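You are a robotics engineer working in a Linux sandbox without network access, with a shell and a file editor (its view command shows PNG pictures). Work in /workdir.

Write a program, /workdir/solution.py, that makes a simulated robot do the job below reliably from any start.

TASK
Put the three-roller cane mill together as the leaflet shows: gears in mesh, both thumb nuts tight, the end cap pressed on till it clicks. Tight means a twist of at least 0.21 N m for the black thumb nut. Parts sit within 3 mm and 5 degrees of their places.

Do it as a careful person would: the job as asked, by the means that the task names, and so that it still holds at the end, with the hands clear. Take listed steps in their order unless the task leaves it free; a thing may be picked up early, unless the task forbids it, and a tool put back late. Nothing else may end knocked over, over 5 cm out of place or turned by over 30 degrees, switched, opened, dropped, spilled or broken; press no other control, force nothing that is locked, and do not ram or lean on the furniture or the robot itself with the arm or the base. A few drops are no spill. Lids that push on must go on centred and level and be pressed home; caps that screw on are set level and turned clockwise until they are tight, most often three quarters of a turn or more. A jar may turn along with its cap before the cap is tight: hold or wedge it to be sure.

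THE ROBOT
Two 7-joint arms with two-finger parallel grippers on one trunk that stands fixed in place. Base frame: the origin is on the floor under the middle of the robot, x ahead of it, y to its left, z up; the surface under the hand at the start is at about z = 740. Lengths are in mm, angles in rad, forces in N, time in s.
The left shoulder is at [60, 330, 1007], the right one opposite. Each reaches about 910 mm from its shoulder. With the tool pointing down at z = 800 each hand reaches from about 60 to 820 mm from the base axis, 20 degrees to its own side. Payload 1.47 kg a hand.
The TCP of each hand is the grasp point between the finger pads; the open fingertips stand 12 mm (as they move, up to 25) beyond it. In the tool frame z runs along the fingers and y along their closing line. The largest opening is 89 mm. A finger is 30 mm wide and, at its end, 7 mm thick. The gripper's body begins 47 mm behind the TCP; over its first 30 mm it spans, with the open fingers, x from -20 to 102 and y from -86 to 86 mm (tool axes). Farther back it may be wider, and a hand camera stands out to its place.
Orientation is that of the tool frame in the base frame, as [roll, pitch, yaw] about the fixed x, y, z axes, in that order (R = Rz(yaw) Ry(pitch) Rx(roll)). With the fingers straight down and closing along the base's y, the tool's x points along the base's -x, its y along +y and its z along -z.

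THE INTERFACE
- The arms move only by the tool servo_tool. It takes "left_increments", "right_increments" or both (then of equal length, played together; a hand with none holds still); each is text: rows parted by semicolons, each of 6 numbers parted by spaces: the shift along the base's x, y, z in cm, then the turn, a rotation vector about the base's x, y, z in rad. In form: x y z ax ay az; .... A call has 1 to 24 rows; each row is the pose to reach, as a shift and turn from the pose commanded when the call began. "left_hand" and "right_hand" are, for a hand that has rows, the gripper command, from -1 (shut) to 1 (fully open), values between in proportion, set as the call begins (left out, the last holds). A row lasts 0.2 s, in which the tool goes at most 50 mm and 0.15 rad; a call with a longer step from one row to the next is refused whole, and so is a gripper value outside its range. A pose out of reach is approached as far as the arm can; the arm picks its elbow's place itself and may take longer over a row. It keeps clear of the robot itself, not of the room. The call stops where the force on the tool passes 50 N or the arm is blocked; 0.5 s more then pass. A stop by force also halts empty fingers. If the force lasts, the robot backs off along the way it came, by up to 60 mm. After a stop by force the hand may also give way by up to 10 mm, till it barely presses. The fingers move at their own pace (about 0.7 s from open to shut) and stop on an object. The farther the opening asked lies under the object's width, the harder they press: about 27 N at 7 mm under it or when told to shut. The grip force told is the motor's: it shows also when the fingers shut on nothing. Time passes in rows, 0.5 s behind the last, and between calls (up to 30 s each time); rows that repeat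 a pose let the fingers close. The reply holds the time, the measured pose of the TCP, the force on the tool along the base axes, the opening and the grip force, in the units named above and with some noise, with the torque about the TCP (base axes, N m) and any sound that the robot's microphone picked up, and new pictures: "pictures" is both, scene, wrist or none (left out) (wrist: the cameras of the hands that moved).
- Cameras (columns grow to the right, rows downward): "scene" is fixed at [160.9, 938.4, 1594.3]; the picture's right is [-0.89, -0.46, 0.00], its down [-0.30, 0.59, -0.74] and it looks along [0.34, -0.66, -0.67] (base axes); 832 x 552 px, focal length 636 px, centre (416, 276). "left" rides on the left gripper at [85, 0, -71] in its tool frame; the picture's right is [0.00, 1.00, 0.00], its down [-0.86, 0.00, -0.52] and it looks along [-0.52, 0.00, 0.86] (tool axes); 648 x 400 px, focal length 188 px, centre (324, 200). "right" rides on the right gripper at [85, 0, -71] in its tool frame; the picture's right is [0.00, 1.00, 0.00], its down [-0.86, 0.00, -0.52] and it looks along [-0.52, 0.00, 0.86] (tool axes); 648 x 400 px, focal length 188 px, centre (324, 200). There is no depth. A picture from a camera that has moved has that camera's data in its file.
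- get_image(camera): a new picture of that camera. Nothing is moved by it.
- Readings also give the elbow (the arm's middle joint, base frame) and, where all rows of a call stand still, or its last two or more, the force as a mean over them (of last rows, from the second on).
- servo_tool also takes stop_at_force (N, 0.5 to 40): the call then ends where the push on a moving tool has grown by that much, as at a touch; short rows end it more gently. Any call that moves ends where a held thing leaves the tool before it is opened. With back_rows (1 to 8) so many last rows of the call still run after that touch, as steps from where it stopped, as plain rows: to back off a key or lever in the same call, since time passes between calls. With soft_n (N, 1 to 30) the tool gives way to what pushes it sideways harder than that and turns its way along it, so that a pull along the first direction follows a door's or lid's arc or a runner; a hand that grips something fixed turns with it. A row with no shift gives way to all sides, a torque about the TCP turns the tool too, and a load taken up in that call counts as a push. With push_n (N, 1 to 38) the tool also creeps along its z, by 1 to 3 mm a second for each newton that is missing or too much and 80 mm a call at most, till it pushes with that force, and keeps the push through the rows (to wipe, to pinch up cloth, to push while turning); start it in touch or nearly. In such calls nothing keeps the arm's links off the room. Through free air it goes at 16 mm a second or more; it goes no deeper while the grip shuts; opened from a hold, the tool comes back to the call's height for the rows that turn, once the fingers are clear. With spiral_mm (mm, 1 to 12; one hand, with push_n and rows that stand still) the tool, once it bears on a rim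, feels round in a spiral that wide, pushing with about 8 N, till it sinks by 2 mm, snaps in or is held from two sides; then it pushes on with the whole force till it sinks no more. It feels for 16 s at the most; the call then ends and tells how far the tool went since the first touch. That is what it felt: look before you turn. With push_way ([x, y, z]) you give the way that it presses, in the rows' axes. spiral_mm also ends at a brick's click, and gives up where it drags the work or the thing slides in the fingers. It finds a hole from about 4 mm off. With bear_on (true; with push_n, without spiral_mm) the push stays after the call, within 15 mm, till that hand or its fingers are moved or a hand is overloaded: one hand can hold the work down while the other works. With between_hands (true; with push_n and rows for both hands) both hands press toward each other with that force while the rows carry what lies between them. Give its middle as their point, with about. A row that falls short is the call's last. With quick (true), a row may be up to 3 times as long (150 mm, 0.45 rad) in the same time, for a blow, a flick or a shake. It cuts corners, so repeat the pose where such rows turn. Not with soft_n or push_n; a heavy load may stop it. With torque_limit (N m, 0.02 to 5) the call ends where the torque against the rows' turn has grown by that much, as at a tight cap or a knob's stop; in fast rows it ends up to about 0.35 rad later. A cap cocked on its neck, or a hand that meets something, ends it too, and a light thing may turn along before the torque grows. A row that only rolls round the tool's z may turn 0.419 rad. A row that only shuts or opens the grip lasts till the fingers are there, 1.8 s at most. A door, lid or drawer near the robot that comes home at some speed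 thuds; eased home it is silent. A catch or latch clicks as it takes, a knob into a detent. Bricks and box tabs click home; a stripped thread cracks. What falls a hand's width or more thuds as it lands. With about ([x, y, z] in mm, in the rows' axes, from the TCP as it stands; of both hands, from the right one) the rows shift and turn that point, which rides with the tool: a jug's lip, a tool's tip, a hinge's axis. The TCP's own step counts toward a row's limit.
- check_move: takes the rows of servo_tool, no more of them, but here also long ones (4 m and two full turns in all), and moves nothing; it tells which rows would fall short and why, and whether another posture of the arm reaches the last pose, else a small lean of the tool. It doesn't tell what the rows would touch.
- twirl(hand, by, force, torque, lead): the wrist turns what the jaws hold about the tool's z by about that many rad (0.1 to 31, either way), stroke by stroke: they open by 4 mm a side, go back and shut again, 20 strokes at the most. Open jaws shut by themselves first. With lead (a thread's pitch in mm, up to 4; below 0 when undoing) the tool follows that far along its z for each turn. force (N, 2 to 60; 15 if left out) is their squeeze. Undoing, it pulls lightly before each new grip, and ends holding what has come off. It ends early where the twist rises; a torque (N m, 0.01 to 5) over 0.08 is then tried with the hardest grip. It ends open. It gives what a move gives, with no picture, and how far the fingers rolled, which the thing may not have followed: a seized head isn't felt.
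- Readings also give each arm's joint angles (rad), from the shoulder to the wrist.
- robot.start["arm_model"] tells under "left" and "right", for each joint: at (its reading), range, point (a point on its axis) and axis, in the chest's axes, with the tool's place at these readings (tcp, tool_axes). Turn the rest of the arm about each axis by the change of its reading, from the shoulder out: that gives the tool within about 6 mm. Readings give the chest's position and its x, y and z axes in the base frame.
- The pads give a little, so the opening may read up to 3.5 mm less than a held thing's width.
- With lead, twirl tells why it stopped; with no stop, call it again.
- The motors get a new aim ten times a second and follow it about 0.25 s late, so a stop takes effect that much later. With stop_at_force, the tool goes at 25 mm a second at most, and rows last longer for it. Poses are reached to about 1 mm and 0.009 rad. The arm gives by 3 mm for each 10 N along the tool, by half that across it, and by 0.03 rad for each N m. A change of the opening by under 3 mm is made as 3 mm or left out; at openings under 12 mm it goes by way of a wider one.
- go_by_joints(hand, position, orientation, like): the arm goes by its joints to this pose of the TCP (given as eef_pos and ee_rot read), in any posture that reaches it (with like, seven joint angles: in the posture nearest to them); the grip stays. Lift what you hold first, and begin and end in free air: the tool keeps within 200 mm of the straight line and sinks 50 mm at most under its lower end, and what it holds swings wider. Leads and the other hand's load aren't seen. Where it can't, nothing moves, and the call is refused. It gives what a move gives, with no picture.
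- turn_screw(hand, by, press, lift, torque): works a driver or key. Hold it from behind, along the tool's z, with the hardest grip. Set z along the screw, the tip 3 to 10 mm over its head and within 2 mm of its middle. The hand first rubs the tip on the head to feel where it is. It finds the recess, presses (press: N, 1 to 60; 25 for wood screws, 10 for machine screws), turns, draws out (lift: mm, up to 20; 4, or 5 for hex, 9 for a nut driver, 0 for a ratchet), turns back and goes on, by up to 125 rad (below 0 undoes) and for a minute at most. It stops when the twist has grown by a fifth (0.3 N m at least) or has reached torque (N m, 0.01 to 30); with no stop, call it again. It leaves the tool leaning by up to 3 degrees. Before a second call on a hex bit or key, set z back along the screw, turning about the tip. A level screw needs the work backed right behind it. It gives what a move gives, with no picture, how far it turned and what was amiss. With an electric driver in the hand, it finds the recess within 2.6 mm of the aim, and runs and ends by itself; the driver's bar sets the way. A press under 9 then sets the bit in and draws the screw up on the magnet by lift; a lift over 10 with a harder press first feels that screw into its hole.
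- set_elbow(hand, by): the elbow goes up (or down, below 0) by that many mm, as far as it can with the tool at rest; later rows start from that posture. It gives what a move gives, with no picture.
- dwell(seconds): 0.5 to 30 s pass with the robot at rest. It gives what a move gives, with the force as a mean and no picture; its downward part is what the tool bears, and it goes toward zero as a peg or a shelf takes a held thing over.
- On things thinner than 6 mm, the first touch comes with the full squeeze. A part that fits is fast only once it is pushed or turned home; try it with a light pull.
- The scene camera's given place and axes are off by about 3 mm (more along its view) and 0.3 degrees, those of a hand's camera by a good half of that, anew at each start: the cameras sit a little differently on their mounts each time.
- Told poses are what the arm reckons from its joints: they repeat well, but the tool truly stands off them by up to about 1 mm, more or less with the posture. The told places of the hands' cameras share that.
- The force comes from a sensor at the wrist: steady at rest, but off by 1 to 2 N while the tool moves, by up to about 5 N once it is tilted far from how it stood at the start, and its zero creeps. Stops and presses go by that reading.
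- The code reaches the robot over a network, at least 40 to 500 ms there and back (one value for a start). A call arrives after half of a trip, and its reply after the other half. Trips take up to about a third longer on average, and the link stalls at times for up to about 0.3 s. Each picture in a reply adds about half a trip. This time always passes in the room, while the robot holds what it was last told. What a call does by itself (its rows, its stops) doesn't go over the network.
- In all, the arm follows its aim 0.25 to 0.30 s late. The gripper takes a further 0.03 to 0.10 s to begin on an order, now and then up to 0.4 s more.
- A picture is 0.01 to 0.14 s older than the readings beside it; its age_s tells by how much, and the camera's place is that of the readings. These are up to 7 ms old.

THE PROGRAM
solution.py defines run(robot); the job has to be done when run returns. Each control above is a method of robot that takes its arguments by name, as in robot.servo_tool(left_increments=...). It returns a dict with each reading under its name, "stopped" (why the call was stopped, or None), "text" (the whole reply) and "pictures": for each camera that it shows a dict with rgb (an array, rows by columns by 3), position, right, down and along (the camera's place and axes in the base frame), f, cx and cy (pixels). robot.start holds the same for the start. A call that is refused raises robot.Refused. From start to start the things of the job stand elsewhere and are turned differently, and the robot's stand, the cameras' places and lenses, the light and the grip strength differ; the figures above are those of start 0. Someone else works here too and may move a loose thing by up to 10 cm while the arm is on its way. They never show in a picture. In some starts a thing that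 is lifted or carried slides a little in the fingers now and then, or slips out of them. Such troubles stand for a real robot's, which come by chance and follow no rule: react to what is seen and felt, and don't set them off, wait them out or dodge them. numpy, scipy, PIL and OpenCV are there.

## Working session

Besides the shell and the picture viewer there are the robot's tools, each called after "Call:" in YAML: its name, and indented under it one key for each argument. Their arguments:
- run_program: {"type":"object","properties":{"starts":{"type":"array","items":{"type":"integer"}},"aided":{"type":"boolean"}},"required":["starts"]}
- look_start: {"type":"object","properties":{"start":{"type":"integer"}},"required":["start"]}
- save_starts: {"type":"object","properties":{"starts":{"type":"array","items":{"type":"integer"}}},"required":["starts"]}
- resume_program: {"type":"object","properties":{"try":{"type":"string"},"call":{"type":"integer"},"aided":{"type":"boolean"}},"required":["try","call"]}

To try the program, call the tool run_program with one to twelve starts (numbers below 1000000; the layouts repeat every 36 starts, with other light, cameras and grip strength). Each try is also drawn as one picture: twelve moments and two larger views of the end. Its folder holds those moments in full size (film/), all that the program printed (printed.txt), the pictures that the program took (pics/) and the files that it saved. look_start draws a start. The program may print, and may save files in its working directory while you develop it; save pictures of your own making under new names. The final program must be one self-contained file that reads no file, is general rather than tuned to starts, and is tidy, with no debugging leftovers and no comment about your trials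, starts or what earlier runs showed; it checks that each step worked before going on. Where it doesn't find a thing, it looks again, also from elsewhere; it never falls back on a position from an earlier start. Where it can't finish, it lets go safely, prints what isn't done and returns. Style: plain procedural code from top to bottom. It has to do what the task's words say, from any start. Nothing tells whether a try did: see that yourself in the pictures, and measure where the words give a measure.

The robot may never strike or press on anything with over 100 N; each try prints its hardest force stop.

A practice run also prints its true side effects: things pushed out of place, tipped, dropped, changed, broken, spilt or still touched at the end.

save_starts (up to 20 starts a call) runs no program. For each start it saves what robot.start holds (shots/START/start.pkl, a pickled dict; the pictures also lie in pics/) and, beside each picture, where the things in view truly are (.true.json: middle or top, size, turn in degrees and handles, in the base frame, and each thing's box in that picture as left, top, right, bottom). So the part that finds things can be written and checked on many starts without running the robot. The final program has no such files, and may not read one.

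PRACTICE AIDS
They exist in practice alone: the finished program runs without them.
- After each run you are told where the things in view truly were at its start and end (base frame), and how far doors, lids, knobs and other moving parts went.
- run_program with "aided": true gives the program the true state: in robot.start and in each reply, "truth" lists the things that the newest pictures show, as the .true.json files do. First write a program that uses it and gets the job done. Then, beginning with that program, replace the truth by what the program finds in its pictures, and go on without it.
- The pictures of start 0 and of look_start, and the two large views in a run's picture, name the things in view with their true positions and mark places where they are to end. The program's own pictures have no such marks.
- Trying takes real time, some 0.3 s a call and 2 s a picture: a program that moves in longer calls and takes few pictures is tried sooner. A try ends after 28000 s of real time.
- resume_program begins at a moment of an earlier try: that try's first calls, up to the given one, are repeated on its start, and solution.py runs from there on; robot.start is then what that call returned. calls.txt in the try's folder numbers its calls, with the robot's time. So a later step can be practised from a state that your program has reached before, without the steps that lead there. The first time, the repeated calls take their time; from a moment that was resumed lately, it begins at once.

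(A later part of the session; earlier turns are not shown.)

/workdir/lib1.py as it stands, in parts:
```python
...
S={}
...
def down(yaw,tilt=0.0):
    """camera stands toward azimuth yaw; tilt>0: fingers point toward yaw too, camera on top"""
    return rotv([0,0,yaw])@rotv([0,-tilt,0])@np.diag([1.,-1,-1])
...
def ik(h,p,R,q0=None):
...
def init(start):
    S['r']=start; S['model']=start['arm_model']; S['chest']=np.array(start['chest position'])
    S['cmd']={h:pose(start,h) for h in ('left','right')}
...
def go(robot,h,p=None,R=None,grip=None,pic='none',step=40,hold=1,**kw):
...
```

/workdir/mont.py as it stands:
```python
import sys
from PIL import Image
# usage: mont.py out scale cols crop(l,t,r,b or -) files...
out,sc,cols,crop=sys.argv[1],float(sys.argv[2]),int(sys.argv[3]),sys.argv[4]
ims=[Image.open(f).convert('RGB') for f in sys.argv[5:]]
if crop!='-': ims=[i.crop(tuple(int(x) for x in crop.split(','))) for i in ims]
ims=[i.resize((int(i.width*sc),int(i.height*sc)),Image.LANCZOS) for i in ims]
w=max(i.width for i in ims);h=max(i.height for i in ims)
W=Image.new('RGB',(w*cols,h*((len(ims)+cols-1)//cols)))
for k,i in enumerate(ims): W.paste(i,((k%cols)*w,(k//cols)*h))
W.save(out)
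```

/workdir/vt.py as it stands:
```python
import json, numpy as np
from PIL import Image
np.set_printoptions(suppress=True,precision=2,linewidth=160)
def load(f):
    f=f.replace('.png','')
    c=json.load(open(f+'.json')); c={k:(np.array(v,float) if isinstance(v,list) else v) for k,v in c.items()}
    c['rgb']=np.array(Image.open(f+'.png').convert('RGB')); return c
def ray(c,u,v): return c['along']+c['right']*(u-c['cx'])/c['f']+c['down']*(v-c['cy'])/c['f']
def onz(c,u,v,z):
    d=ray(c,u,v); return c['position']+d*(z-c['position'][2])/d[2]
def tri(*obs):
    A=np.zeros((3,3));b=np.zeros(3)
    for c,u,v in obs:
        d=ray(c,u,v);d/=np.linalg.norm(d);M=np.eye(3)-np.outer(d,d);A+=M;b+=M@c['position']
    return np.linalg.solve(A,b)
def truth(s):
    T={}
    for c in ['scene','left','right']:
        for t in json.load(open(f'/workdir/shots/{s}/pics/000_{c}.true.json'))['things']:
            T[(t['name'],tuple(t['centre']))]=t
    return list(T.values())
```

```bash
cd /workdir
cat lib1.py > solution.py; cat >> solution.py <<'E'
def run(robot):
    init(robot.start)
    global rep
    rep=lambda *a:None
    T={t['name']:t for t in robot.start['truth'] if 'roller' not in t['name'] or t['tilt']>45}
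    L='left'
    def shot(cam,yaw,tilt=0,lift=950):
        R=down(np.radians(yaw),np.radians(tilt)); p=np.array(cam,float)-R@[85,0,-71]
        q=ik(L,np.array([p[0],p[1],lift]),R)
        if q is None: print('no',cam); return
        S['r']=robot.go_by_joints(hand=L,position=[float(p[0]),float(p[1]),lift],orientation=[float(x) for x in Rot.from_matrix(R).as_euler('xyz')],like=[float(x) for x in q])
        S['cmd'][L]=(np.array([p[0],p[1],lift]),R)
        go(robot,L,p,hold=2,pic='wrist'); go(robot,L,[p[0],p[1],lift])
    if 'dark long roller' in T:
        shot((735,553,845),-5);shot((720,553,845),-90); shot((690,553,845),-90)
        c=T['mill crank']['centre']
        shot((c[0],c[1],880),62); shot((c[0]+30,c[1]+57,880),62); shot((c[0]+50,c[1]-30,880),-28)
        c=T['red bridge plate']['centre']
        shot((c[0],c[1],880),4); shot((c[0]+50,c[1]+60,860),4)
    else:
        shot((520,485,845),90); shot((490,485,845),90)
        shot((593,194,860),1); shot((660,194,860),1); shot((593,194,950),1,lift=980); shot((593,290,900),91,-10);shot((593,400,880),91,-15);shot((593,20,900),-89,-10)
E
```

```text
(no output)
```

Call:
run_program:
  starts: [4,20]
  aided: true

```text
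start 4: the program ran to its end; ended at 44 s after 24 calls; force stops 2, the hardest at 69 N; side effects: none; picture: runs/006_start4/film.png
truly, at the start (base frame, mm): red mill bed middle [593.0, 194.0, 798.0], turned -89.0 degrees; pale short roller middle [819.0, 504.0, 799.0], turned 136.0 degrees; brass bush middle [485.0, 232.0, 751.0], turned -23.0 degrees; yellow gear middle [729.0, 203.0, 746.0], turned 11.0 degrees; dark long roller middle [486.0, 387.0, 810.0], turned -137.0 degrees; brass bush middle [485.0, 621.0, 751.0], turned 99.0 degrees; yellow gear middle [710.0, 65.0, 746.0], turned -53.0 degrees; pale short roller middle [520.0, 485.0, 763.0], turned 93.0 degrees; brass bush middle [462.0, 160.0, 751.0], turned 3.0 degrees; yellow gear middle [809.0, -157.0, 746.0], turned 98.0 degrees; aluminium pillar middle [850.0, 414.0, 777.0], turned -112.0 degrees; aluminium pillar middle [622.0, 618.0, 777.0], turned 64.0 degrees; red bridge plate middle [369.0, 315.0, 747.0], turned -89.0 degrees; mill crank middle [416.0, 52.0, 767.0], turned 45.0 degrees; black thumb nut middle [582.0, 7.0, 747.0], turned 69.0 degrees; black thumb nut middle [725.0, -96.0, 747.0], turned -105.0 degrees
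truly, at the end (base frame, mm): red mill bed middle [593.0, 194.0, 798.0], turned -89.0 degrees; pale short roller middle [819.0, 504.0, 799.0], turned 136.0 degrees; brass bush middle [485.0, 232.0, 751.0], turned -23.0 degrees; yellow gear middle [729.0, 203.0, 746.0], turned 11.0 degrees; dark long roller middle [486.0, 387.0, 810.0], turned -137.0 degrees; brass bush middle [485.0, 621.0, 751.0], turned 99.0 degrees; yellow gear middle [710.0, 65.0, 746.0], turned -53.0 degrees; pale short roller middle [520.0, 485.0, 763.0], turned 93.0 degrees; brass bush middle [462.0, 160.0, 751.0], turned 3.0 degrees; yellow gear middle [809.0, -157.0, 746.0], turned 98.0 degrees; aluminium pillar middle [850.0, 414.0, 777.0], turned -112.0 degrees; aluminium pillar middle [622.0, 618.0, 777.0], turned 64.0 degrees; red bridge plate middle [369.0, 315.0, 747.0], turned -89.0 degrees; mill crank middle [416.0, 52.0, 767.0], turned 45.0 degrees; black thumb nut middle [582.0, 7.0, 747.0], turned 69.0 degrees; black thumb nut middle [725.0, -96.0, 747.0], turned -105.0 degrees

start 20: the program crashed; ended at 8 s after 4 calls; force stops 0; side effects: none; picture: runs/006_start20/film.png
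truly, at the start (base frame, mm): red mill bed middle [547.0, 204.0, 798.0], turned -86.0 degrees; pale short roller middle [440.0, 571.0, 799.0], turned -162.0 degrees; brass bush middle [505.0, -7.0, 751.0], turned -46.0 degrees; yellow gear middle [691.0, 220.0, 746.0], turned 79.0 degrees; dark long roller middle [729.0, 553.0, 763.0], turned 90.0 degrees; brass bush middle [731.0, 597.0, 751.0], turned -152.0 degrees; yellow gear middle [554.0, -78.0, 746.0], turned 168.0 degrees; pale short roller middle [698.0, 362.0, 799.0], turned 82.0 degrees; brass bush middle [499.0, 690.0, 751.0], turned -20.0 degrees; yellow gear middle [690.0, -100.0, 746.0], turned 117.0 degrees; aluminium pillar middle [439.0, 400.0, 777.0], turned 7.0 degrees; aluminium pillar middle [379.0, 465.0, 777.0], turned -134.0 degrees; red bridge plate middle [340.0, 195.0, 747.0], turned -86.0 degrees; mill crank middle [393.0, -28.0, 767.0], turned 152.0 degrees; black thumb nut middle [450.0, 254.0, 747.0], turned -114.0 degrees; black thumb nut middle [651.0, 80.0, 747.0], turned 8.0 degrees
truly, at the end (base frame, mm): red mill bed middle [547.0, 204.0, 798.0], turned -86.0 degrees; pale short roller middle [440.0, 571.0, 799.0], turned -162.0 degrees; brass bush middle [505.0, -7.0, 751.0], turned -46.0 degrees; yellow gear middle [691.0, 220.0, 746.0], turned 79.0 degrees; dark long roller middle [729.0, 553.0, 763.0], turned 90.0 degrees; brass bush middle [731.0, 597.0, 751.0], turned -152.0 degrees; yellow gear middle [554.0, -78.0, 746.0], turned 168.0 degrees; pale short roller middle [698.0, 362.0, 799.0], turned 82.0 degrees; brass bush middle [499.0, 690.0, 751.0], turned -20.0 degrees; yellow gear middle [690.0, -100.0, 746.0], turned 117.0 degrees; aluminium pillar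 middle [439.0, 400.0, 777.0], turned 7.0 degrees; aluminium pillar middle [379.0, 465.0, 777.0], turned -134.0 degrees; red bridge plate middle [340.0, 195.0, 747.0], turned -86.0 degrees; mill crank middle [393.0, -28.0, 767.0], turned 152.0 degrees; black thumb nut middle [450.0, 254.0, 747.0], turned -114.0 degrees; black thumb nut middle [651.0, 80.0, 747.0], turned 8.0 degrees
no (720, 553, 845)
no (690, 553, 845)
Traceback (most recent call last):
  File "solution.py", line 74, in run
    shot((c[0],c[1],880),62); shot((c[0]+30,c[1]+57,880),62); shot((c[0]+50,c[1]-30,880),-28)
    ~~~~^^^^^^^^^^^^^^^^^^^^
  File "solution.py", line 68, in shot
    S['r']=robot.go_by_joints(hand=L,position=[float(p[0]),float(p[1]),lift],orientation=[float(x) for x in Rot.from_matrix(R).as_euler('xyz')],like=[float(x) for x in q])
           ~~~~~~~~~~~~~~~~~~^^^^^^^^^^^^^^^^^^^^^^^^^^^^^^^^^^^^^^^^^^^^^^^^^^^^^^^^^^^^^^^^^^^^^^^^^^^^^^^^^^^^^^^^^^^^^^^^^^^^^^^^^^^^^^^^^^^^^^^^^^^^^^^^^^^^^^^^^^^^^^
Refused: it found no way there; nothing moved
```

```bash
cd /workdir; ls runs/006*/pics/*left.png; python3 mont.py v/c.png 0.8 3 - $(ls runs/006*/pics/*left.png | grep -v 000_)
```

```text
runs/006_start20/pics/000_left.png
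runs/006_start20/pics/002_left.png
runs/006_start4/pics/000_left.png
runs/006_start4/pics/003_left.png
runs/006_start4/pics/006_left.png
runs/006_start4/pics/010_left.png
runs/006_start4/pics/014_left.png
runs/006_start4/pics/018_left.png
runs/006_start4/pics/022_left.png
runs/006_start4/pics/026_left.png
runs/006_start4/pics/030_left.png
```

View /workdir/v/c.png

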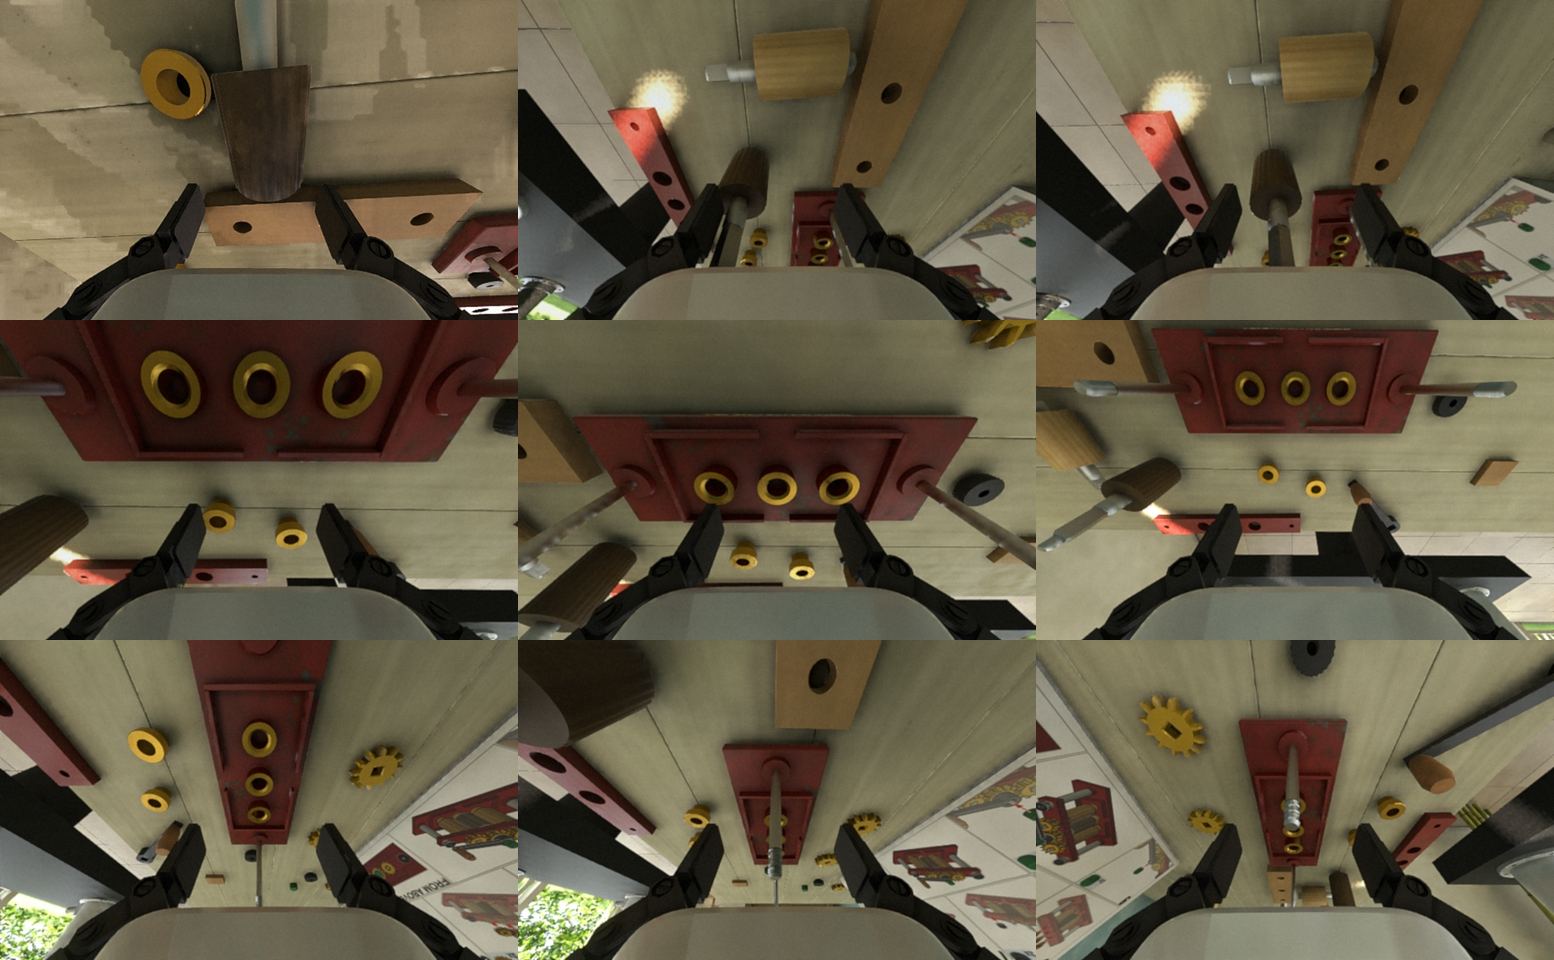

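```bash
cd /workdir; mkdir -p src
cat > src/10_geom.py <<'E'


# ---------------------------------------------------------------- frames

def rot(vector):
    return cv2.Rodrigues(np.array(vector, float))[0]


def rot_vector(matrix):
    return Rotation.from_matrix(matrix).as_rotvec()


def frame(place=(0, 0, 0), turn=(0, 0, 0)):
    """A 4x4 pose from a place and a rotation vector or matrix."""
    pose = np.eye(4)
    pose[:3, :3] = turn if np.ndim(turn) == 2 else rot(turn)
    pose[:3, 3] = place
    return pose


def upright(x, y, z, yaw=0.0):
    return frame((x, y, z), (0, 0, yaw))


def apply(pose, points):
    return np.asarray(points, float) @ pose[:3, :3].T + pose[:3, 3]


def shifted(pose, by):
    return frame(pose[:3, 3] + by, pose[:3, :3])


def turned(pose, vector, about):
    """The pose turned by a rotation vector about a point."""
    return frame(about) @ frame(turn=vector) @ frame(-np.asarray(about, float)) @ pose


def yaw_of(pose):
    return np.arctan2(pose[1, 0], pose[0, 0])


def lean_of(pose):
    return np.arccos(np.clip(pose[2, 2], -1, 1))


def wrap(angle, period=2 * np.pi):
    return (angle + period / 2) % period - period / 2


def heading(angle):
    return np.array([np.cos(angle), np.sin(angle), 0.0])


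# ---------------------------------------------------------------- solids

def cylinder(radius, z0, z1, stuff, x=0.0, y=0.0):
    return dict(round=True, stuff=stuff, mid=np.array([x, y, (z0 + z1) / 2]),
                half=np.array([radius, radius, (z1 - z0) / 2]))


def box(x0, x1, y0, y1, z0, z1, stuff):
    low, high = np.array([x0, y0, z0], float), np.array([x1, y1, z1], float)
    return dict(round=False, stuff=stuff, mid=(low + high) / 2, half=np.abs(high - low) / 2)


def ring(radius, z, x=0.0, y=0.0):
    a = np.linspace(0, 2 * np.pi, 37)
    return np.c_[x + radius * np.cos(a), y + radius * np.sin(a), np.full(37, z)]


def oblong(half_x, half_y, z, x=0.0, y=0.0):
    corners = np.array([[1, 1], [-1, 1], [-1, -1], [1, -1], [1, 1]]) * [half_x, half_y]
    return np.c_[corners + [x, y], np.full(5, z)]


def solid_lines(solid, eye):
    """The lines along which a solid shows edges to an eye."""
    (x, y, z), (a, b, c) = solid['mid'], solid['half']
    if solid['round']:
        lines = [ring(a, z - c, x, y), ring(a, z + c, x, y)]
        spread = np.arccos(min(1.0, a / max(np.hypot(eye[0] - x, eye[1] - y), 1e-6)))
        toward = np.arctan2(eye[1] - y, eye[0] - x)
        feet = [[x, y, z - c] + a * heading(toward + s * spread) for s in (-1, 1) if spread]
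    else:
        lines = [oblong(a, b, z - c, x, y), oblong(a, b, z + c, x, y)]
        feet = lines[0][:4]
    return lines + [np.array([foot, foot + [0, 0, 2 * c]]) for foot in feet]


def along_lines(lines, spacing):
    """Evenly spread points on polylines, and the lines' directions there."""
    points, ways = [], []
    for line in lines:
        steps = np.diff(line, axis=0)
        lengths = norm(steps, axis=1)
        ends = np.cumsum(lengths)
        count = max(1, int(round(ends[-1] / spacing)))
        at = (np.arange(count) + 0.5) * ends[-1] / count
        k = np.searchsorted(ends, at)
        ways.append(steps[k] / lengths[k, None])
        points.append(line[k + 1] - ways[-1] * (ends[k] - at)[:, None])
    return np.vstack(points), np.vstack(ways)


def entry(solid, eye, rays, grow=0.0):
    """The t at which each line eye + t * ray enters the solid; inf where it misses."""
    start, half = eye - solid['mid'], solid['half'] + grow
    with np.errstate(all='ignore'):
        a, b = (-half - start) / rays, (half - start) / rays
        near, far = np.minimum(a, b).max(1), np.maximum(a, b).min(1)
        if solid['round']:
            aa, bb = (rays[:, :2] ** 2).sum(1), rays[:, :2] @ start[:2]
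            root = np.sqrt(bb * bb - aa * (start[:2] @ start[:2] - half[0] ** 2))
            near, far = np.maximum(near, (-bb - root) / aa), np.minimum(far, (root - bb) / aa)
        return np.where((near < far) & (far > 0), near, np.inf)


def hidden(points, eye, bodies, grow):
    """Which points are hidden from the eye by bodies, each given as (solids, pose)."""
    result = np.zeros(len(points), bool)
    for solids, pose in bodies:
        back = inv(pose)
        start, rays = apply(back, eye), (points - eye) @ pose[:3, :3]
        for solid in solids:
            result |= entry(solid, start, rays, grow) < 1
    return result


def distance(solids, pose, points):
    """Signed distance from each point to the nearest of the solids."""
    local = apply(inv(pose), points)
    best = np.full(local.shape[:-1], np.inf)
    for solid in solids:
        d = np.abs(local - solid['mid'])
        if solid['round']:
            d = np.stack([np.hypot(d[..., 0], d[..., 1]), d[..., 2]], -1) - solid['half'][1:]
        else:
            d = d - solid['half']
        best = np.minimum(best, norm(np.maximum(d, 0), axis=-1) + np.minimum(d.max(-1), 0))
    return best
E
cat > gfit.py <<'E'
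# development tool: fit geometry numbers to pictures
import numpy as np, cv2, json
from numpy.linalg import norm, inv
from scipy.spatial.transform import Rotation
from vt import load
exec(open('src/10_geom.py').read())
def view(f,op=88.8):
    c=load(f); R=np.c_[c['right'],c['down'],c['along']]; c['T']=frame(c['position'],Rotation.from_matrix(R).as_matrix()); c['op']=op
    c['im']=cv2.GaussianBlur(c['rgb'].astype(np.float32),(0,0),0.6); return c
a=np.radians(31.2)
CAM=frame([85,0,-71],np.array([[0,1,0],[-np.cos(a),0,-np.sin(a)],[-np.sin(a),0,np.cos(a)]]).T)
def tip(w): return 12+55*np.sqrt(1-((w/2-8.93)/55)**2)-42.04
def hand(w):
    t=tip(w); return [box(-15,15,s*w/2,s*(w/2+7),t-38,t,'') for s in(1,-1)]+[box(-17,17,s*w/2,s*(w/2+30),t-90,t-15,'') for s in(1,-1)]+[box(-38,38,-90,90,-150,-50,'')]
def proj(c,T,P):
    Q=apply(inv(T),P); return Q[...,:2]/Q[...,2:]*c['f']+[c['cx']-.5,c['cy']-.5]
def samp(lines,counts=None):
    if counts is None: counts=[max(2,int(norm(np.diff(l,axis=0),axis=1).sum()/1.0)) for l in lines]
    P,W=zip(*[along_lines([l],norm(np.diff(l,axis=0),axis=1).sum()/n) for l,n in zip(lines,counts)])
    return np.vstack(P),np.vstack(W),counts
def gfit(build,par,sig,views,pose,psig,out=None,csig=(1,1,1,.002,.002,.002),rng=(5,4,3,3,2,2,1.5,1.5),crop=None,zoom=3,handmask=True):
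    names=list(par); n=len(names)
    x0=np.r_[[par[k] for k in names],np.zeros(6),np.zeros(6),np.zeros(3*len(views))]
    s=np.r_[[sig.get(k,sig['*']) for k in names],psig,csig,[.3]*3*len(views)]+1e-6; x=x0.copy()
    def geo(x,i,counts=None):
        c=views[i]; so,ex=build(dict(zip(names,x[:n])))
        T=frame(pose[:3,3]+x[n:n+3],rot(x[n+3:n+6])@pose[:3,:3]); C=shifted(c['T']@frame(x[n+6:n+9],x[n+9:n+12]),x[n+12+3*i:n+15+3*i])
        eye=apply(inv(T),C[:3,3]); L=[l for q in so if q['stuff']!='-' for l in solid_lines(q,eye)]+ex
        P,W,counts=samp(L,counts); return apply(T,P),W@T[:3,:3].T,counts,so,T,C
    for r in rng:
        A=[];b=[];ww=[];keep=[]
        for i,c in enumerate(views):
            P,W,counts,so,T,C=geo(x,i); uv=proj(c,C,P); t=proj(c,C,P+W*.1)-uv; t/=norm(t,axis=1,keepdims=True)+1e-9; N=t[:,::-1]*[1,-1]
            ok=~hidden(P,C[:3,3],[(so,T)],-.15)&(apply(inv(C),P)[:,2]>20)&(uv>6).all(1)&(uv<np.array(c['rgb'].shape[1::-1])-7).all(1)
            if handmask: ok&=~hidden(P,C[:3,3],[(hand(c['op']),C@inv(CAM))],1.5)
            o=np.arange(-r-1,r+1.01,.5); M=(uv[:,None]+o[None,:,None]*N[:,None]).astype(np.float32)
            pr=cv2.remap(c['im'],M[...,0],M[...,1],cv2.INTER_LINEAR); g=norm(pr[:,2:]-pr[:,:-2],axis=2); o=o[1:-1]
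            pk=(g[:,1:-1]>=g[:,2:])&(g[:,1:-1]>=g[:,:-2]); k=np.argmax(pk*g[:,1:-1]*np.exp(-.5*(o[1:-1]/r)**2),1)+1; I=np.arange(len(k))
            g0,g1,g2=g[I,k-1],g[I,k],g[I,k+1]; d=o[k]+.25*(g0-g2)/np.minimum(g0-2*g1+g2,-1e-6); w=ok*pk.any(1)*np.clip((g1-3)/10,0,1)*np.clip(1-(d/(r+.3))**2,0,1)**2
            J=np.zeros((len(P),len(x)))
            for j in range(len(x)):
                if s[j]>1e-5 and (j<n+12 or (j-n-12)//3==i):
                    xx=x.copy(); e=s[j]*.01; xx[j]+=e; G=geo(xx,i,counts); J[:,j]=((proj(c,G[5],G[0])-uv)*N).sum(1)/e
            m=w>0; A.append(J[m]);b.append(d[m]);ww.append(w[m]); keep.append((uv[ok],w[ok]))
        A=np.vstack(A);b=np.concatenate(b);w=np.concatenate(ww)/1.0**2
        H=A.T@(A*w[:,None])+np.diag(1/s**2); x=x+np.linalg.solve(H,A.T@(w*b)+(x0-x)/s**2)
    sd=np.sqrt(np.diag(inv(H)))
    print(' '.join(f'{k}={x[j]:.2f}({sd[j]:.2f})' for j,k in enumerate(names)),'| pose',np.round(x[n:n+6],3),'cam',np.round(x[n+6:n+9],2),'rms',np.sqrt((w*b*b).sum()/w.sum()).round(2))
    ims=[]
    for c,(uv,w) in zip(views,keep):
        lo=np.maximum(uv.min(0)-10,0).astype(int);hi=np.minimum(uv.max(0)+10,c['rgb'].shape[1::-1]).astype(int)
        im=(255*(c['rgb'][lo[1]:hi[1],lo[0]:hi[0]]/255)**.7).astype(np.uint8); z=min(zoom,900/im.shape[1]); im=cv2.resize(im,None,fx=z,fy=z,interpolation=cv2.INTER_CUBIC)
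        for p,q in zip(uv[::2],w[::2]): cv2.circle(im,tuple(np.round((p-lo+.5)*z-.5).astype(int)),1,(0,255,255) if q>.3 else (255,0,255),-1)
        ims.append(im)
    return ims
def sheet(ims,f,W=1500):
    x=y=h=0;pl=[]
    for i in ims:
        if x+i.shape[1]>W: x=0;y+=h;h=0
        pl.append((x,y));x+=i.shape[1];h=max(h,i.shape[0])
    S=np.zeros((y+h,W,3),np.uint8)
    for i,(x,y) in zip(ims,pl): S[y:y+i.shape[0],x:x+i.shape[1]]=i
    cv2.imwrite(f,S[...,::-1])
E
cat > t.py <<'E'
from gfit import *
from vt import *
P='runs/006_start4/pics/'
V=[view(P+f'{k:03d}_left') for k in (10,14,18,22,26,30)]
u=lambda i,x,y:(V[i],(x%518)/.8,(y%320)/.8)
T=upright(593,194,740,np.radians(-89)); L=lambda p:apply(inv(T),p)
print('socket',L(tri(u(0,262,384),u(1,777,488),u(2,1295,387),u(3,259,785))))
print('corner',L(tri(u(1,977,419),u(2,1437,332))),L(tri(u(1,916,520),u(2,1404,432),u(0,440,461))))
print('boss',L(tri(u(1,921,482),u(2,1404,387),u(5,1293,745))))
def bed(p):
    so=[box(-140,140,-50,50,0,p['t'],'r')]; ex=[]
    for x in (-p['pitch'],0,p['pitch']):
        so+=[cylinder(p['sr'],p['t'],p['sz'],'r',x)]; ex+=[ring(p['ch'],p['sz'],x)]
    for x in (-p['sx'],p['sx']):
        so+=[cylinder(p['br'],p['t'],p['bz'],'r',x),cylinder(p['str'],p['bz'],p['top'],'r',x)]
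    return so,ex
ims=gfit(bed,dict(t=10,pitch=48,sr=15,sz=26,ch=10.5,sx=118,br=15,bz=16,str=4,top=116),{'*':2},V,T,[1,1,0,0,0,.01])
sheet(ims[:3]+ims[4:],'v/c.png')
E
python3 t.py
```

```text
socket [ 0.49  0.86 25.5 ]
corner [139.04  47.29  10.91] [141.81 -48.91  11.6 ]
boss [119.03  -0.16  17.42]
t=11.38(0.21) pitch=48.17(0.03) sr=15.17(0.02) sz=26.65(0.20) ch=10.32(0.03) sx=118.60(0.05) br=14.19(0.03) bz=18.26(0.20) str=3.95(0.02) top=115.93(0.23) | pose [-0.01  0.42  0.    0.    0.   -0.  ] cam [-1.76 -0.41 -1.38] rms 0.39
```

View /workdir/v/c.png

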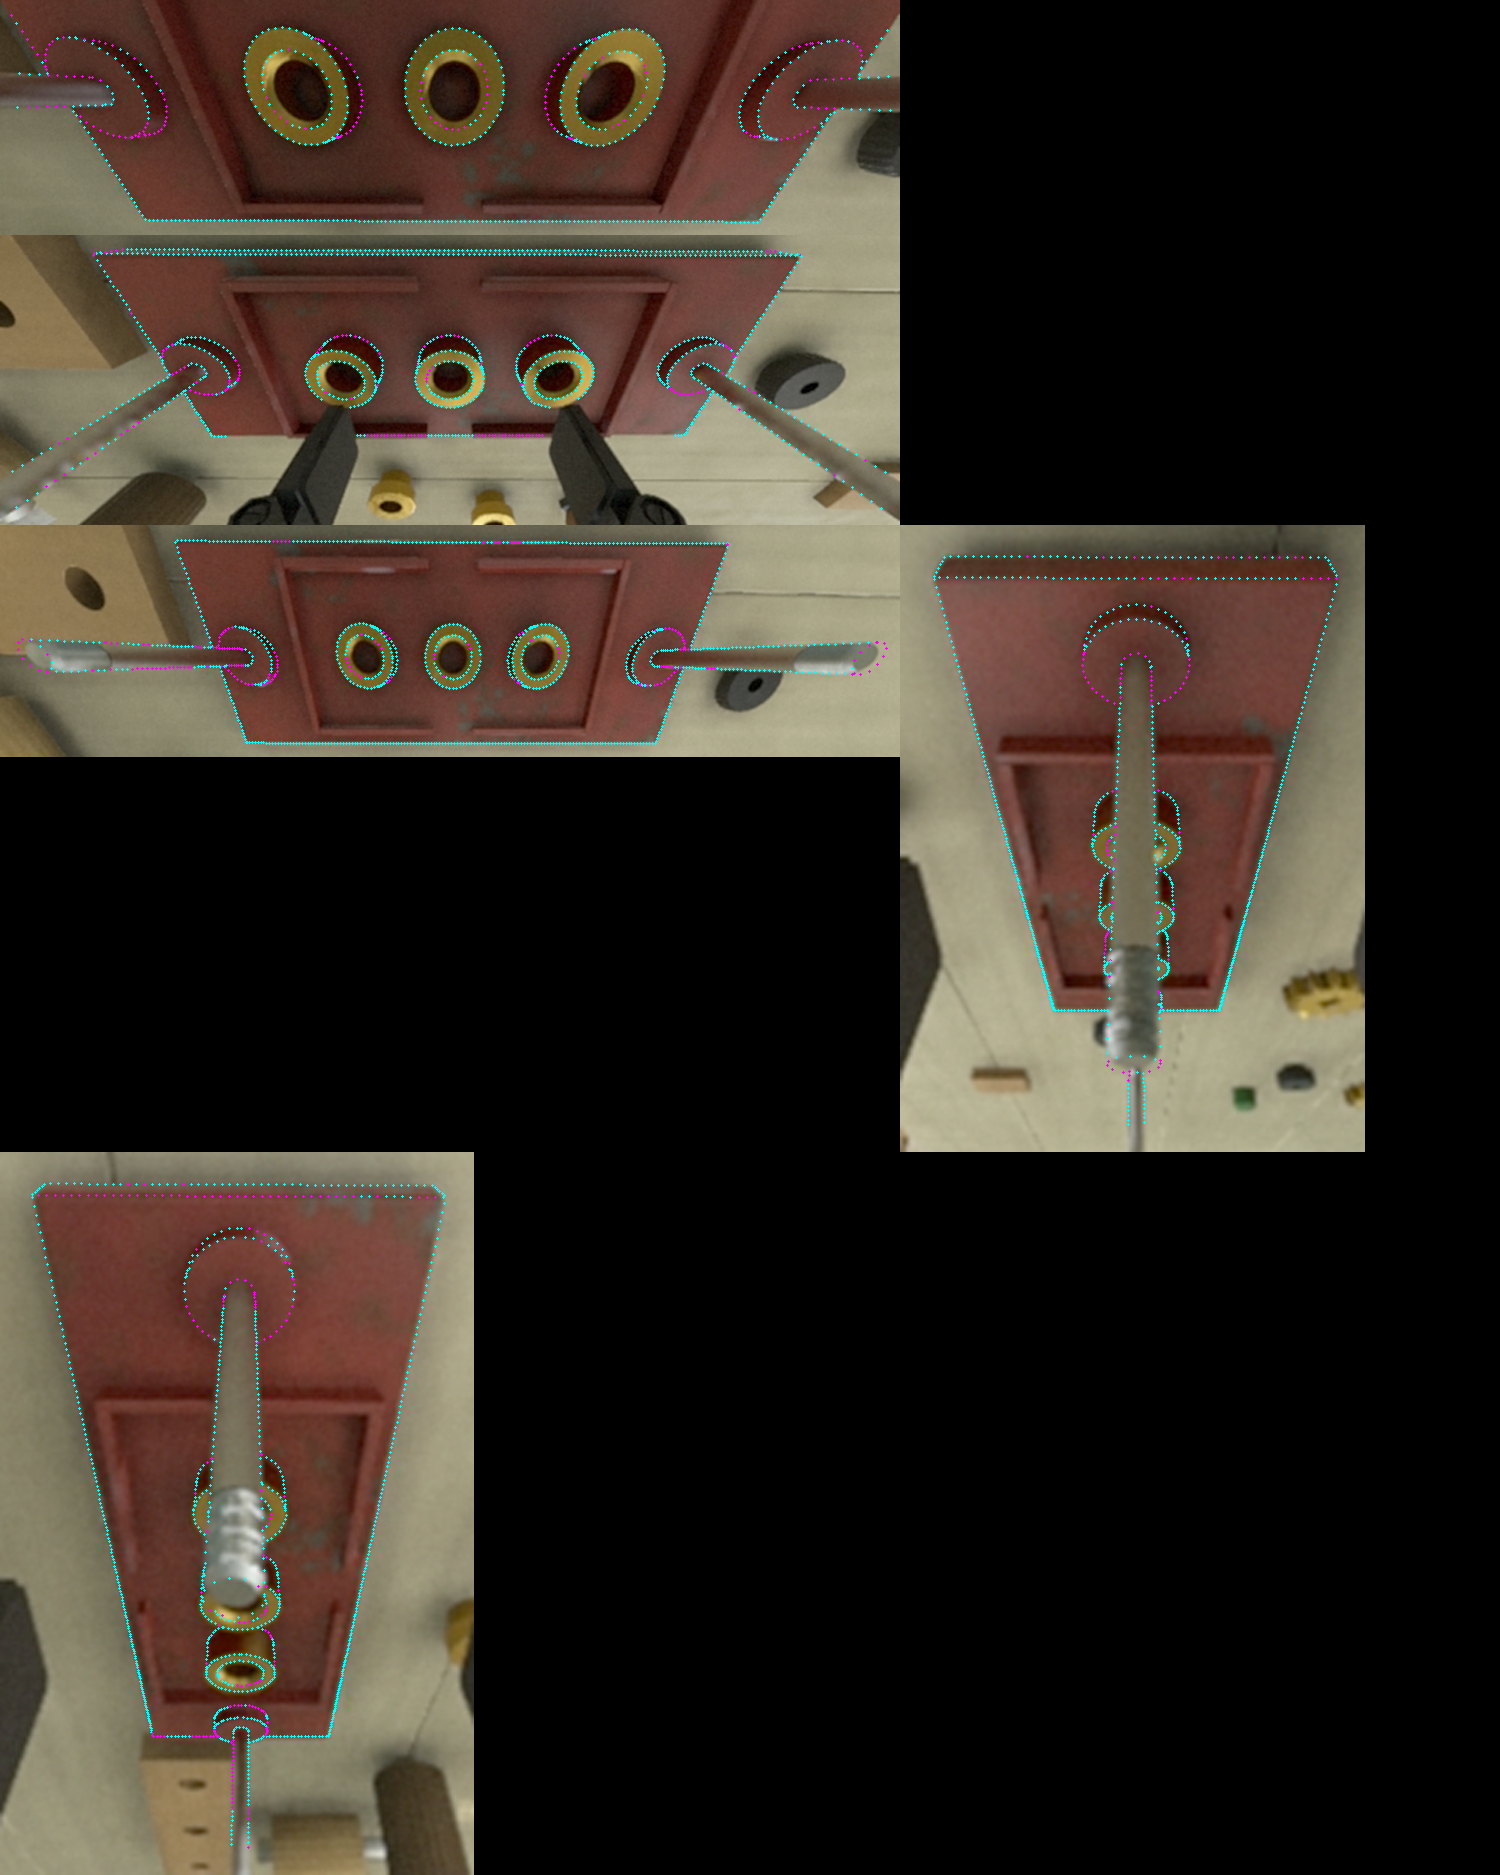

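```bash
cd /workdir; cat > t.py <<'E'
from gfit import *
from vt import *
A='runs/003_start0/pics/';B='runs/004_start0/pics/'
def bed(p):
    so=[box(-140,140,-50,50,0,p['t'],'r')]; ex=[]
    for x in (-48,0,48): so+=[cylinder(15,p['t'],p['sz'],'r',x)]
    for x in (-118,118): so+=[cylinder(14,p['t'],p['bz'],'r',x),cylinder(4,p['bz'],115,'r',x)]
    return so,ex
gfit(bed,dict(t=12,sz=27,bz=18),{'*':1},[view(A+'015_left'),view(A+'020_left'),view(B+'095_left',22),view(B+'074_left',32)],upright(607,176,740,np.radians(-87)),[1,1,0,0,0,.01])
ims=[]
def roller(p):
    return [cylinder(8,0,p['b0'],'s'),cylinder(p['R'],p['b0'],p['b1'],'w'),cylinder(p['r'],p['b1'],p['s1'],'s'),box(-p['h'],p['h'],-p['h'],p['h'],p['s1'],p['top'],'s')],[]
ps=[1,1,0,0,0,.01]
ims+=gfit(roller,dict(b0=15,R=23,b1=75,r=8,s1=98,h=5.5,top=118),{'*':2},[view(A+'030_left'),view(B+'130_left',32),view(B+'131_left',32),view(A+'035_left')],upright(438,569,740,np.radians(-66)),ps)[:3]
V=[view('runs/006_start4/pics/003_left'),view('runs/006_start4/pics/006_left')]
T=frame([520,485,763],rot([0,0,np.radians(3)])@rot([0,-np.pi/2,0]))@frame([0,0,-59.5])
ims+=gfit(roller,dict(b0=15,R=23,b1=75,r=8,s1=98,h=5.5,top=118),{'*':2},V,T,[1,1,0,.3,0,.02])[1:]
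def dark(p):
    so,ex=roller(p); return so+[cylinder(p['pr'],p['top'],140,'s')],ex
ims+=gfit(dark,dict(b0=15,R=23,b1=75,r=8,s1=98,h=5.5,top=130,pr=4),{'*':2},[view(A+'035_left'),view('runs/006_start4/pics/030_left')][:1]+[view(B+'030_left',32),view(B+'133_left',16)][:1],upright(519,474,740,np.radians(20)),ps)[:1]
def bush(p): return [cylinder(p['r'],0,p['f'],'b'),cylinder(p['R'],p['f'],p['top'],'b')],[ring(p['i'],p['top'])]
ims+=gfit(bush,dict(r=12,f=14,R=16,top=22,i=8.5),{'*':1},[view(A+'025_left'),view(B+'026_left',48),view(B+'027_left',48),view(A+'045_left')],upright(535,401,740),ps)[1:]
def gear(p):
    L=[oblong(p['h'],p['h'],12)]
    for k in range(12):
        Q=np.array([[p['r0']*np.cos(.26),-p['r0']*np.sin(.26),12],[p['r0'],-p['w0'],12],[24,-p['w1'],12],[p['r1'],-p['w2'],12],[p['r1'],p['w2'],12],[24,p['w1'],12],[p['r0'],p['w0'],12],[p['r0']*np.cos(.26),p['r0']*np.sin(.26),12]])
        L.append(Q@rot([0,0,k*np.pi/6]).T)
    return [cylinder(18,0,12,'-')],L
ims+=gfit(gear,dict(h=6,r0=19.5,w0=2,w1=2,r1=27.5,w2=.8),{'*':1},[view(A+'055_left'),view(B+'048_left',71),view(B+'050_left',71)],upright(462,-23,740,np.radians(160)),ps)[:2]
def nut(p): return [cylinder(11,0,p['f'],'b'),cylinder(p['R'],p['f'],p['top'],'b')],[ring(p['i'],p['top'])]
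ims+=gfit(nut,dict(f=4,R=16,top=15,i=4),{'*':1},[view(B+'070_left',48),view(B+'072_left',48),view(A+'050_left')],upright(484,140,740),ps)[1:2]
def cap(p): return [cylinder(p['R'],0,p['top'],'b')],[]
ims+=gfit(cap,dict(R=11,top=16),{'*':1},[view(B+'091_left',38),view(B+'092_left',38)],upright(572,-29,740),[3,3,0,0,0,0])[1:]
def pil(p): return [cylinder(p['R'],0,p['top'],'b')],[ring(p['i'],p['top'])]
ims+=gfit(pil,dict(R=12,top=74,i=6),{'*':1},[view(B+'111_left',40),view(B+'112_left',40)],upright(518,196,740),ps)[1:]
def plate(p): return [box(-135,135,-20,20,0,p['t'],'r')],[ring(p['a'],p['t'],x) for x in(-p['p'],0,p['p'])]+[ring(p['b'],p['t'],x) for x in(-p['s'],p['s'])]
ims+=gfit(plate,dict(t=14,a=12,p=48,b=4.5,s=118),{'*':1},[view(A+'045_left'),view(A+'030_left')],upright(399,360,740,np.radians(106)),ps,zoom=1.4)[:1]
sheet(ims,'v/c.png')
c=view(A+'050_left'); f=lambda x,y,z:onz(c,170+x/2.4,60+y/2.4,z)
print('hub',f(133,281,757),'handle top',f(673,393,797))
E
python3 t.py
```

```text
t=12.95(0.17) sz=27.33(0.21) bz=16.76(0.22) | pose [ 0.88  0.1   0.    0.    0.   -0.  ] cam [0.6  0.64 5.55] rms 0.41
b0=16.36(0.88) R=22.61(0.08) b1=79.65(0.75) r=8.01(0.05) s1=100.63(0.75) h=5.56(0.04) top=120.34(0.73) | pose [ 0.68  0.98  0.    0.    0.   -0.  ] cam [0.78 0.21 3.34] rms 0.45
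b0=11.31(0.16) R=22.88(0.13) b1=74.75(0.46) r=7.17(0.11) s1=98.69(0.59) h=5.37(0.07) top=117.04(0.70) | pose [-0.64  0.28  0.   -0.07  0.    0.  ] cam [ 0.52  0.73 -0.73] rms 0.35
b0=14.73(0.98) R=22.82(0.14) b1=77.93(0.60) r=8.18(0.10) s1=99.32(0.59) h=5.76(0.07) top=131.98(0.50) pr=3.44(0.15) | pose [0.66 0.23 0.   0.   0.   0.  ] cam [ 0.66 -0.65  0.56] rms 0.43
r=11.81(0.25) f=11.83(0.40) R=16.44(0.10) top=23.15(0.39) i=8.87(0.08) | pose [0.67 1.01 0.   0.   0.   0.  ] cam [ 1.41 -2.22 -1.06] rms 0.37
h=6.66(0.09) r0=20.55(0.17) w0=1.98(0.09) w1=1.70(0.08) r1=27.40(0.95) w2=0.49(0.33) | pose [-0.17  0.24  0.    0.    0.   -0.  ] cam [ 0.72 -1.78  0.83] rms 0.5
f=5.45(0.66) R=16.09(0.14) top=15.65(0.63) i=4.13(0.12) | pose [2.07 0.18 0.   0.   0.   0.  ] cam [-0.04 -1.47  1.56] rms 0.42
R=11.53(0.12) top=14.78(0.28) | pose [-0.43  0.01  0.    0.    0.    0.  ] cam [-0.05 -0.36  0.6 ] rms 0.36
R=12.36(0.10) top=75.39(0.55) i=6.04(0.12) | pose [-0.36  0.39  0.    0.    0.   -0.  ] cam [ 0.39 -0.09 -0.57] rms 0.43
t=13.90(0.15) a=12.31(0.04) p=48.26(0.08) b=4.62(0.14) s=113.38(0.23) | pose [1.68 1.   0.   0.   0.   0.  ] cam [-0.58 -0.06  6.43] rms 0.3
hub [419.15  40.62 757.  ] handle top [426.68 169.61 797.  ]
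```

View /workdir/v/c.png

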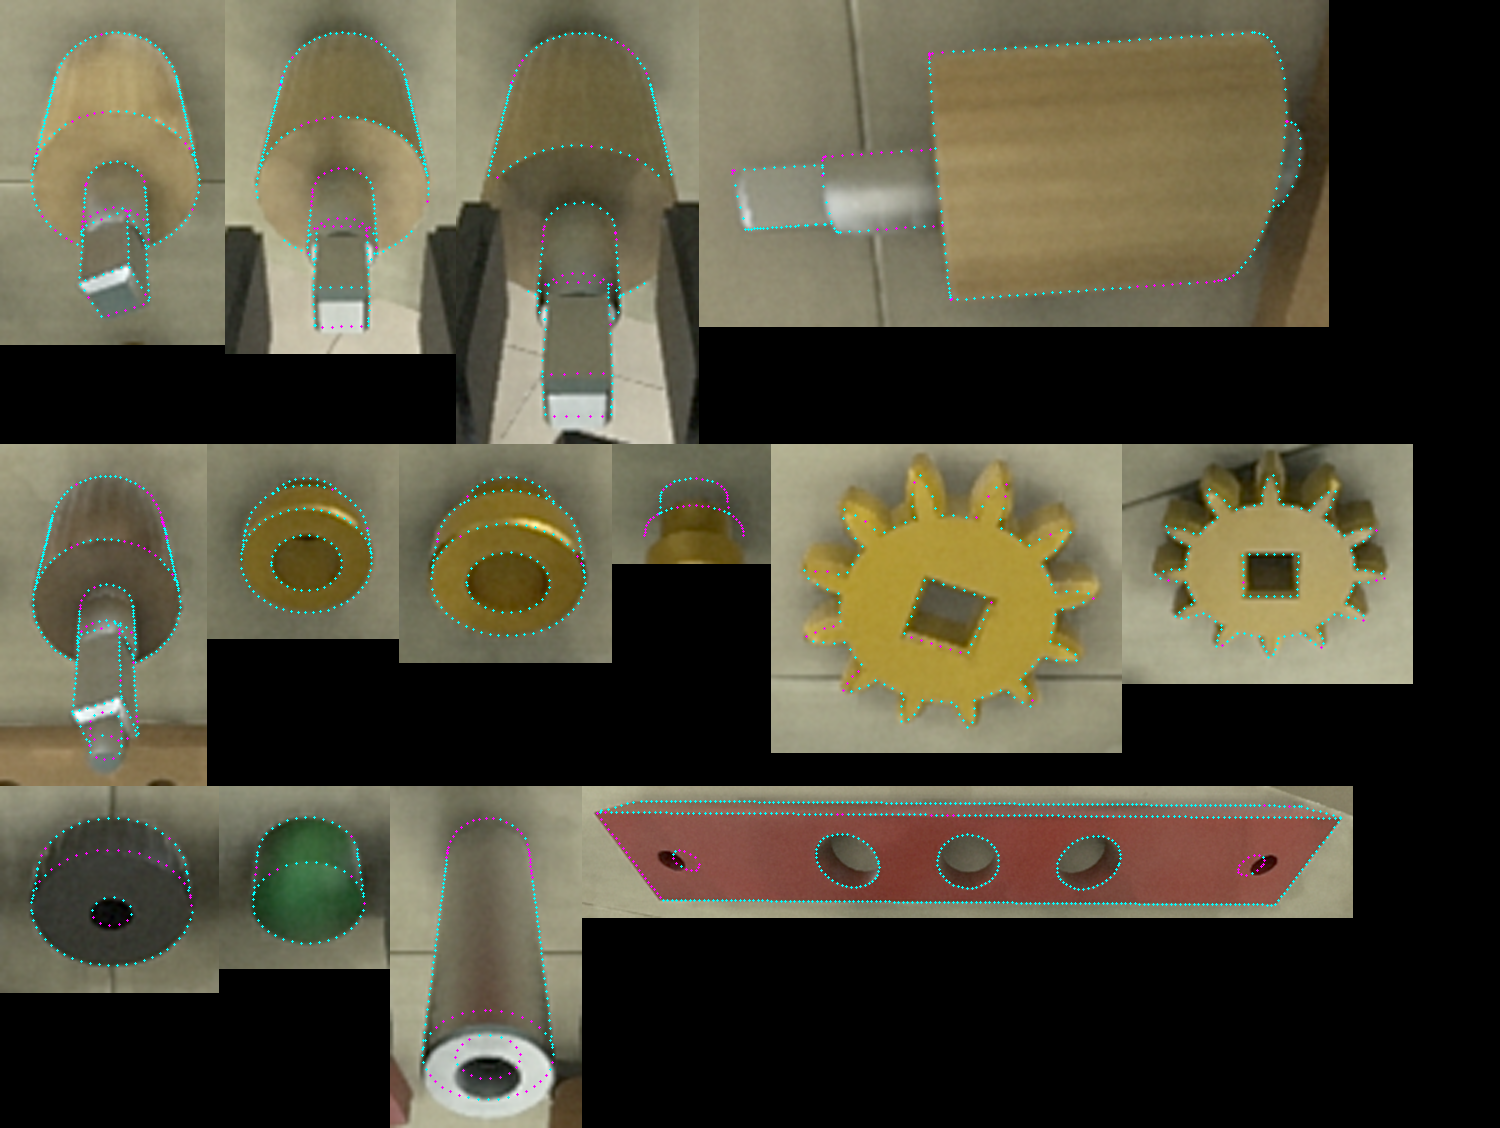

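```bash
cd /workdir; python3 - <<'E'
s=open('gfit.py').read()
s=s.replace("Q=apply(inv(T),P); return Q[...,:2]/Q[...,2:]*c['f']+[c['cx']-.5,c['cy']-.5]",
"Q=apply(inv(T),P); q=Q[...,:2]/Q[...,2:]; return q*(1+LENS[0]/100+LENS[1]/100*(q*q).sum(-1,keepdims=True))*c['f']+[c['cx']-.5,c['cy']-.5]")
s=s.replace("def proj(","LENS=[0,0]\ndef proj(")
s=s.replace("        c=views[i]; so,ex=build(dict(zip(names,x[:n])))","        c=views[i]; D=dict(zip(names,x[:n])); so,ex=build(D); LENS[:]=D.get('ff',0),D.get('k1',0)")
s=s.replace("'cam',np.round(x[n+6:n+9],2)","'cam',np.round(x[n+6:n+9],2),np.round(np.degrees(x[n+9:n+12]),2)")
open('gfit.py','w').write(s)
E
cat > t.py <<'E'
from gfit import *
from vt import *
import glob
A='runs/003_start0/pics/';B='runs/004_start0/pics/'
def bed(p):
    so=[box(-140,140,-50,50,0,p['t'],'r')]; ex=[]
    for x in (-48,0,48): so+=[cylinder(15,p['t'],p['sz'],'r',x)]
    for x in (-118,118): so+=[cylinder(14,p['t'],p['bz'],'r',x),cylinder(4,p['bz'],115,'r',x)]
    return so,ex
S=[view(f) for f in sorted(glob.glob('runs/005_start0/pics/*left.png'))[:3]]
V=[view(A+'015_left'),view(A+'020_left'),view(B+'095_left',22),view(B+'074_left',32)]+S
cs=(2,2,5,.004,.004,.004);rg=(8,6,5,4,3,3,2,2,1.5,1.5)
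for sg in ({'*':1,'ff':0,'k1':0},{'*':1,'ff':5,'k1':0},{'*':1,'ff':5,'k1':2}):
    gfit(bed,dict(t=12,sz=27,bz=18,ff=0,k1=0),sg,V,upright(607,176,740,np.radians(-87)),[1,1,0,0,0,.01],csig=cs,rng=rg)
P='runs/006_start4/pics/'
V=[view(P+f'{k:03d}_left') for k in (10,14,18,22,26,30)]+[view(f) for f in sorted(glob.glob('runs/005_start4/pics/*left.png'))[:3]]
for sg in ({'*':1,'ff':0,'k1':0},{'*':1,'ff':5,'k1':2}):
    gfit(bed,dict(t=12,sz=27,bz=18,ff=0,k1=0),sg,V,upright(593,194,740,np.radians(-89)),[1,1,0,0,0,.01],csig=cs,rng=rg)
E
python3 t.py
```

```text
t=9.59(0.15) sz=18.21(0.20) bz=12.01(0.24) ff=0.00(0.00) k1=0.00(0.00) | pose [ 1.25  0.07  0.    0.    0.   -0.  ] cam [ 0.53 -1.61  9.41] [0.42 0.09 0.02] rms 0.44
t=10.00(0.15) sz=18.24(0.20) bz=16.30(0.25) ff=-0.63(0.08) k1=0.00(0.00) | pose [ 1.35  0.07  0.    0.    0.   -0.  ] cam [ 0.51 -1.51 10.67] [0.4  0.09 0.04] rms 0.43
t=10.01(0.15) sz=18.59(0.20) bz=16.34(0.24) ff=-0.58(0.09) k1=0.09(0.04) | pose [ 1.36  0.07  0.    0.    0.   -0.  ] cam [ 0.52 -1.48 10.44] [0.41 0.09 0.05] rms 0.43
t=9.69(0.09) sz=25.28(0.10) bz=16.98(0.10) ff=0.00(0.00) k1=0.00(0.00) | pose [-0.25  0.83  0.    0.    0.   -0.  ] cam [-2.11 -0.96  0.05] [-0.01  0.13  0.09] rms 0.4
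t=9.71(0.10) sz=25.33(0.10) bz=17.01(0.11) ff=-0.03(0.07) k1=0.05(0.03) | pose [-0.26  0.84  0.    0.    0.   -0.  ] cam [-2.12 -0.97  0.04] [-0.01  0.13  0.09] rms 0.4
```

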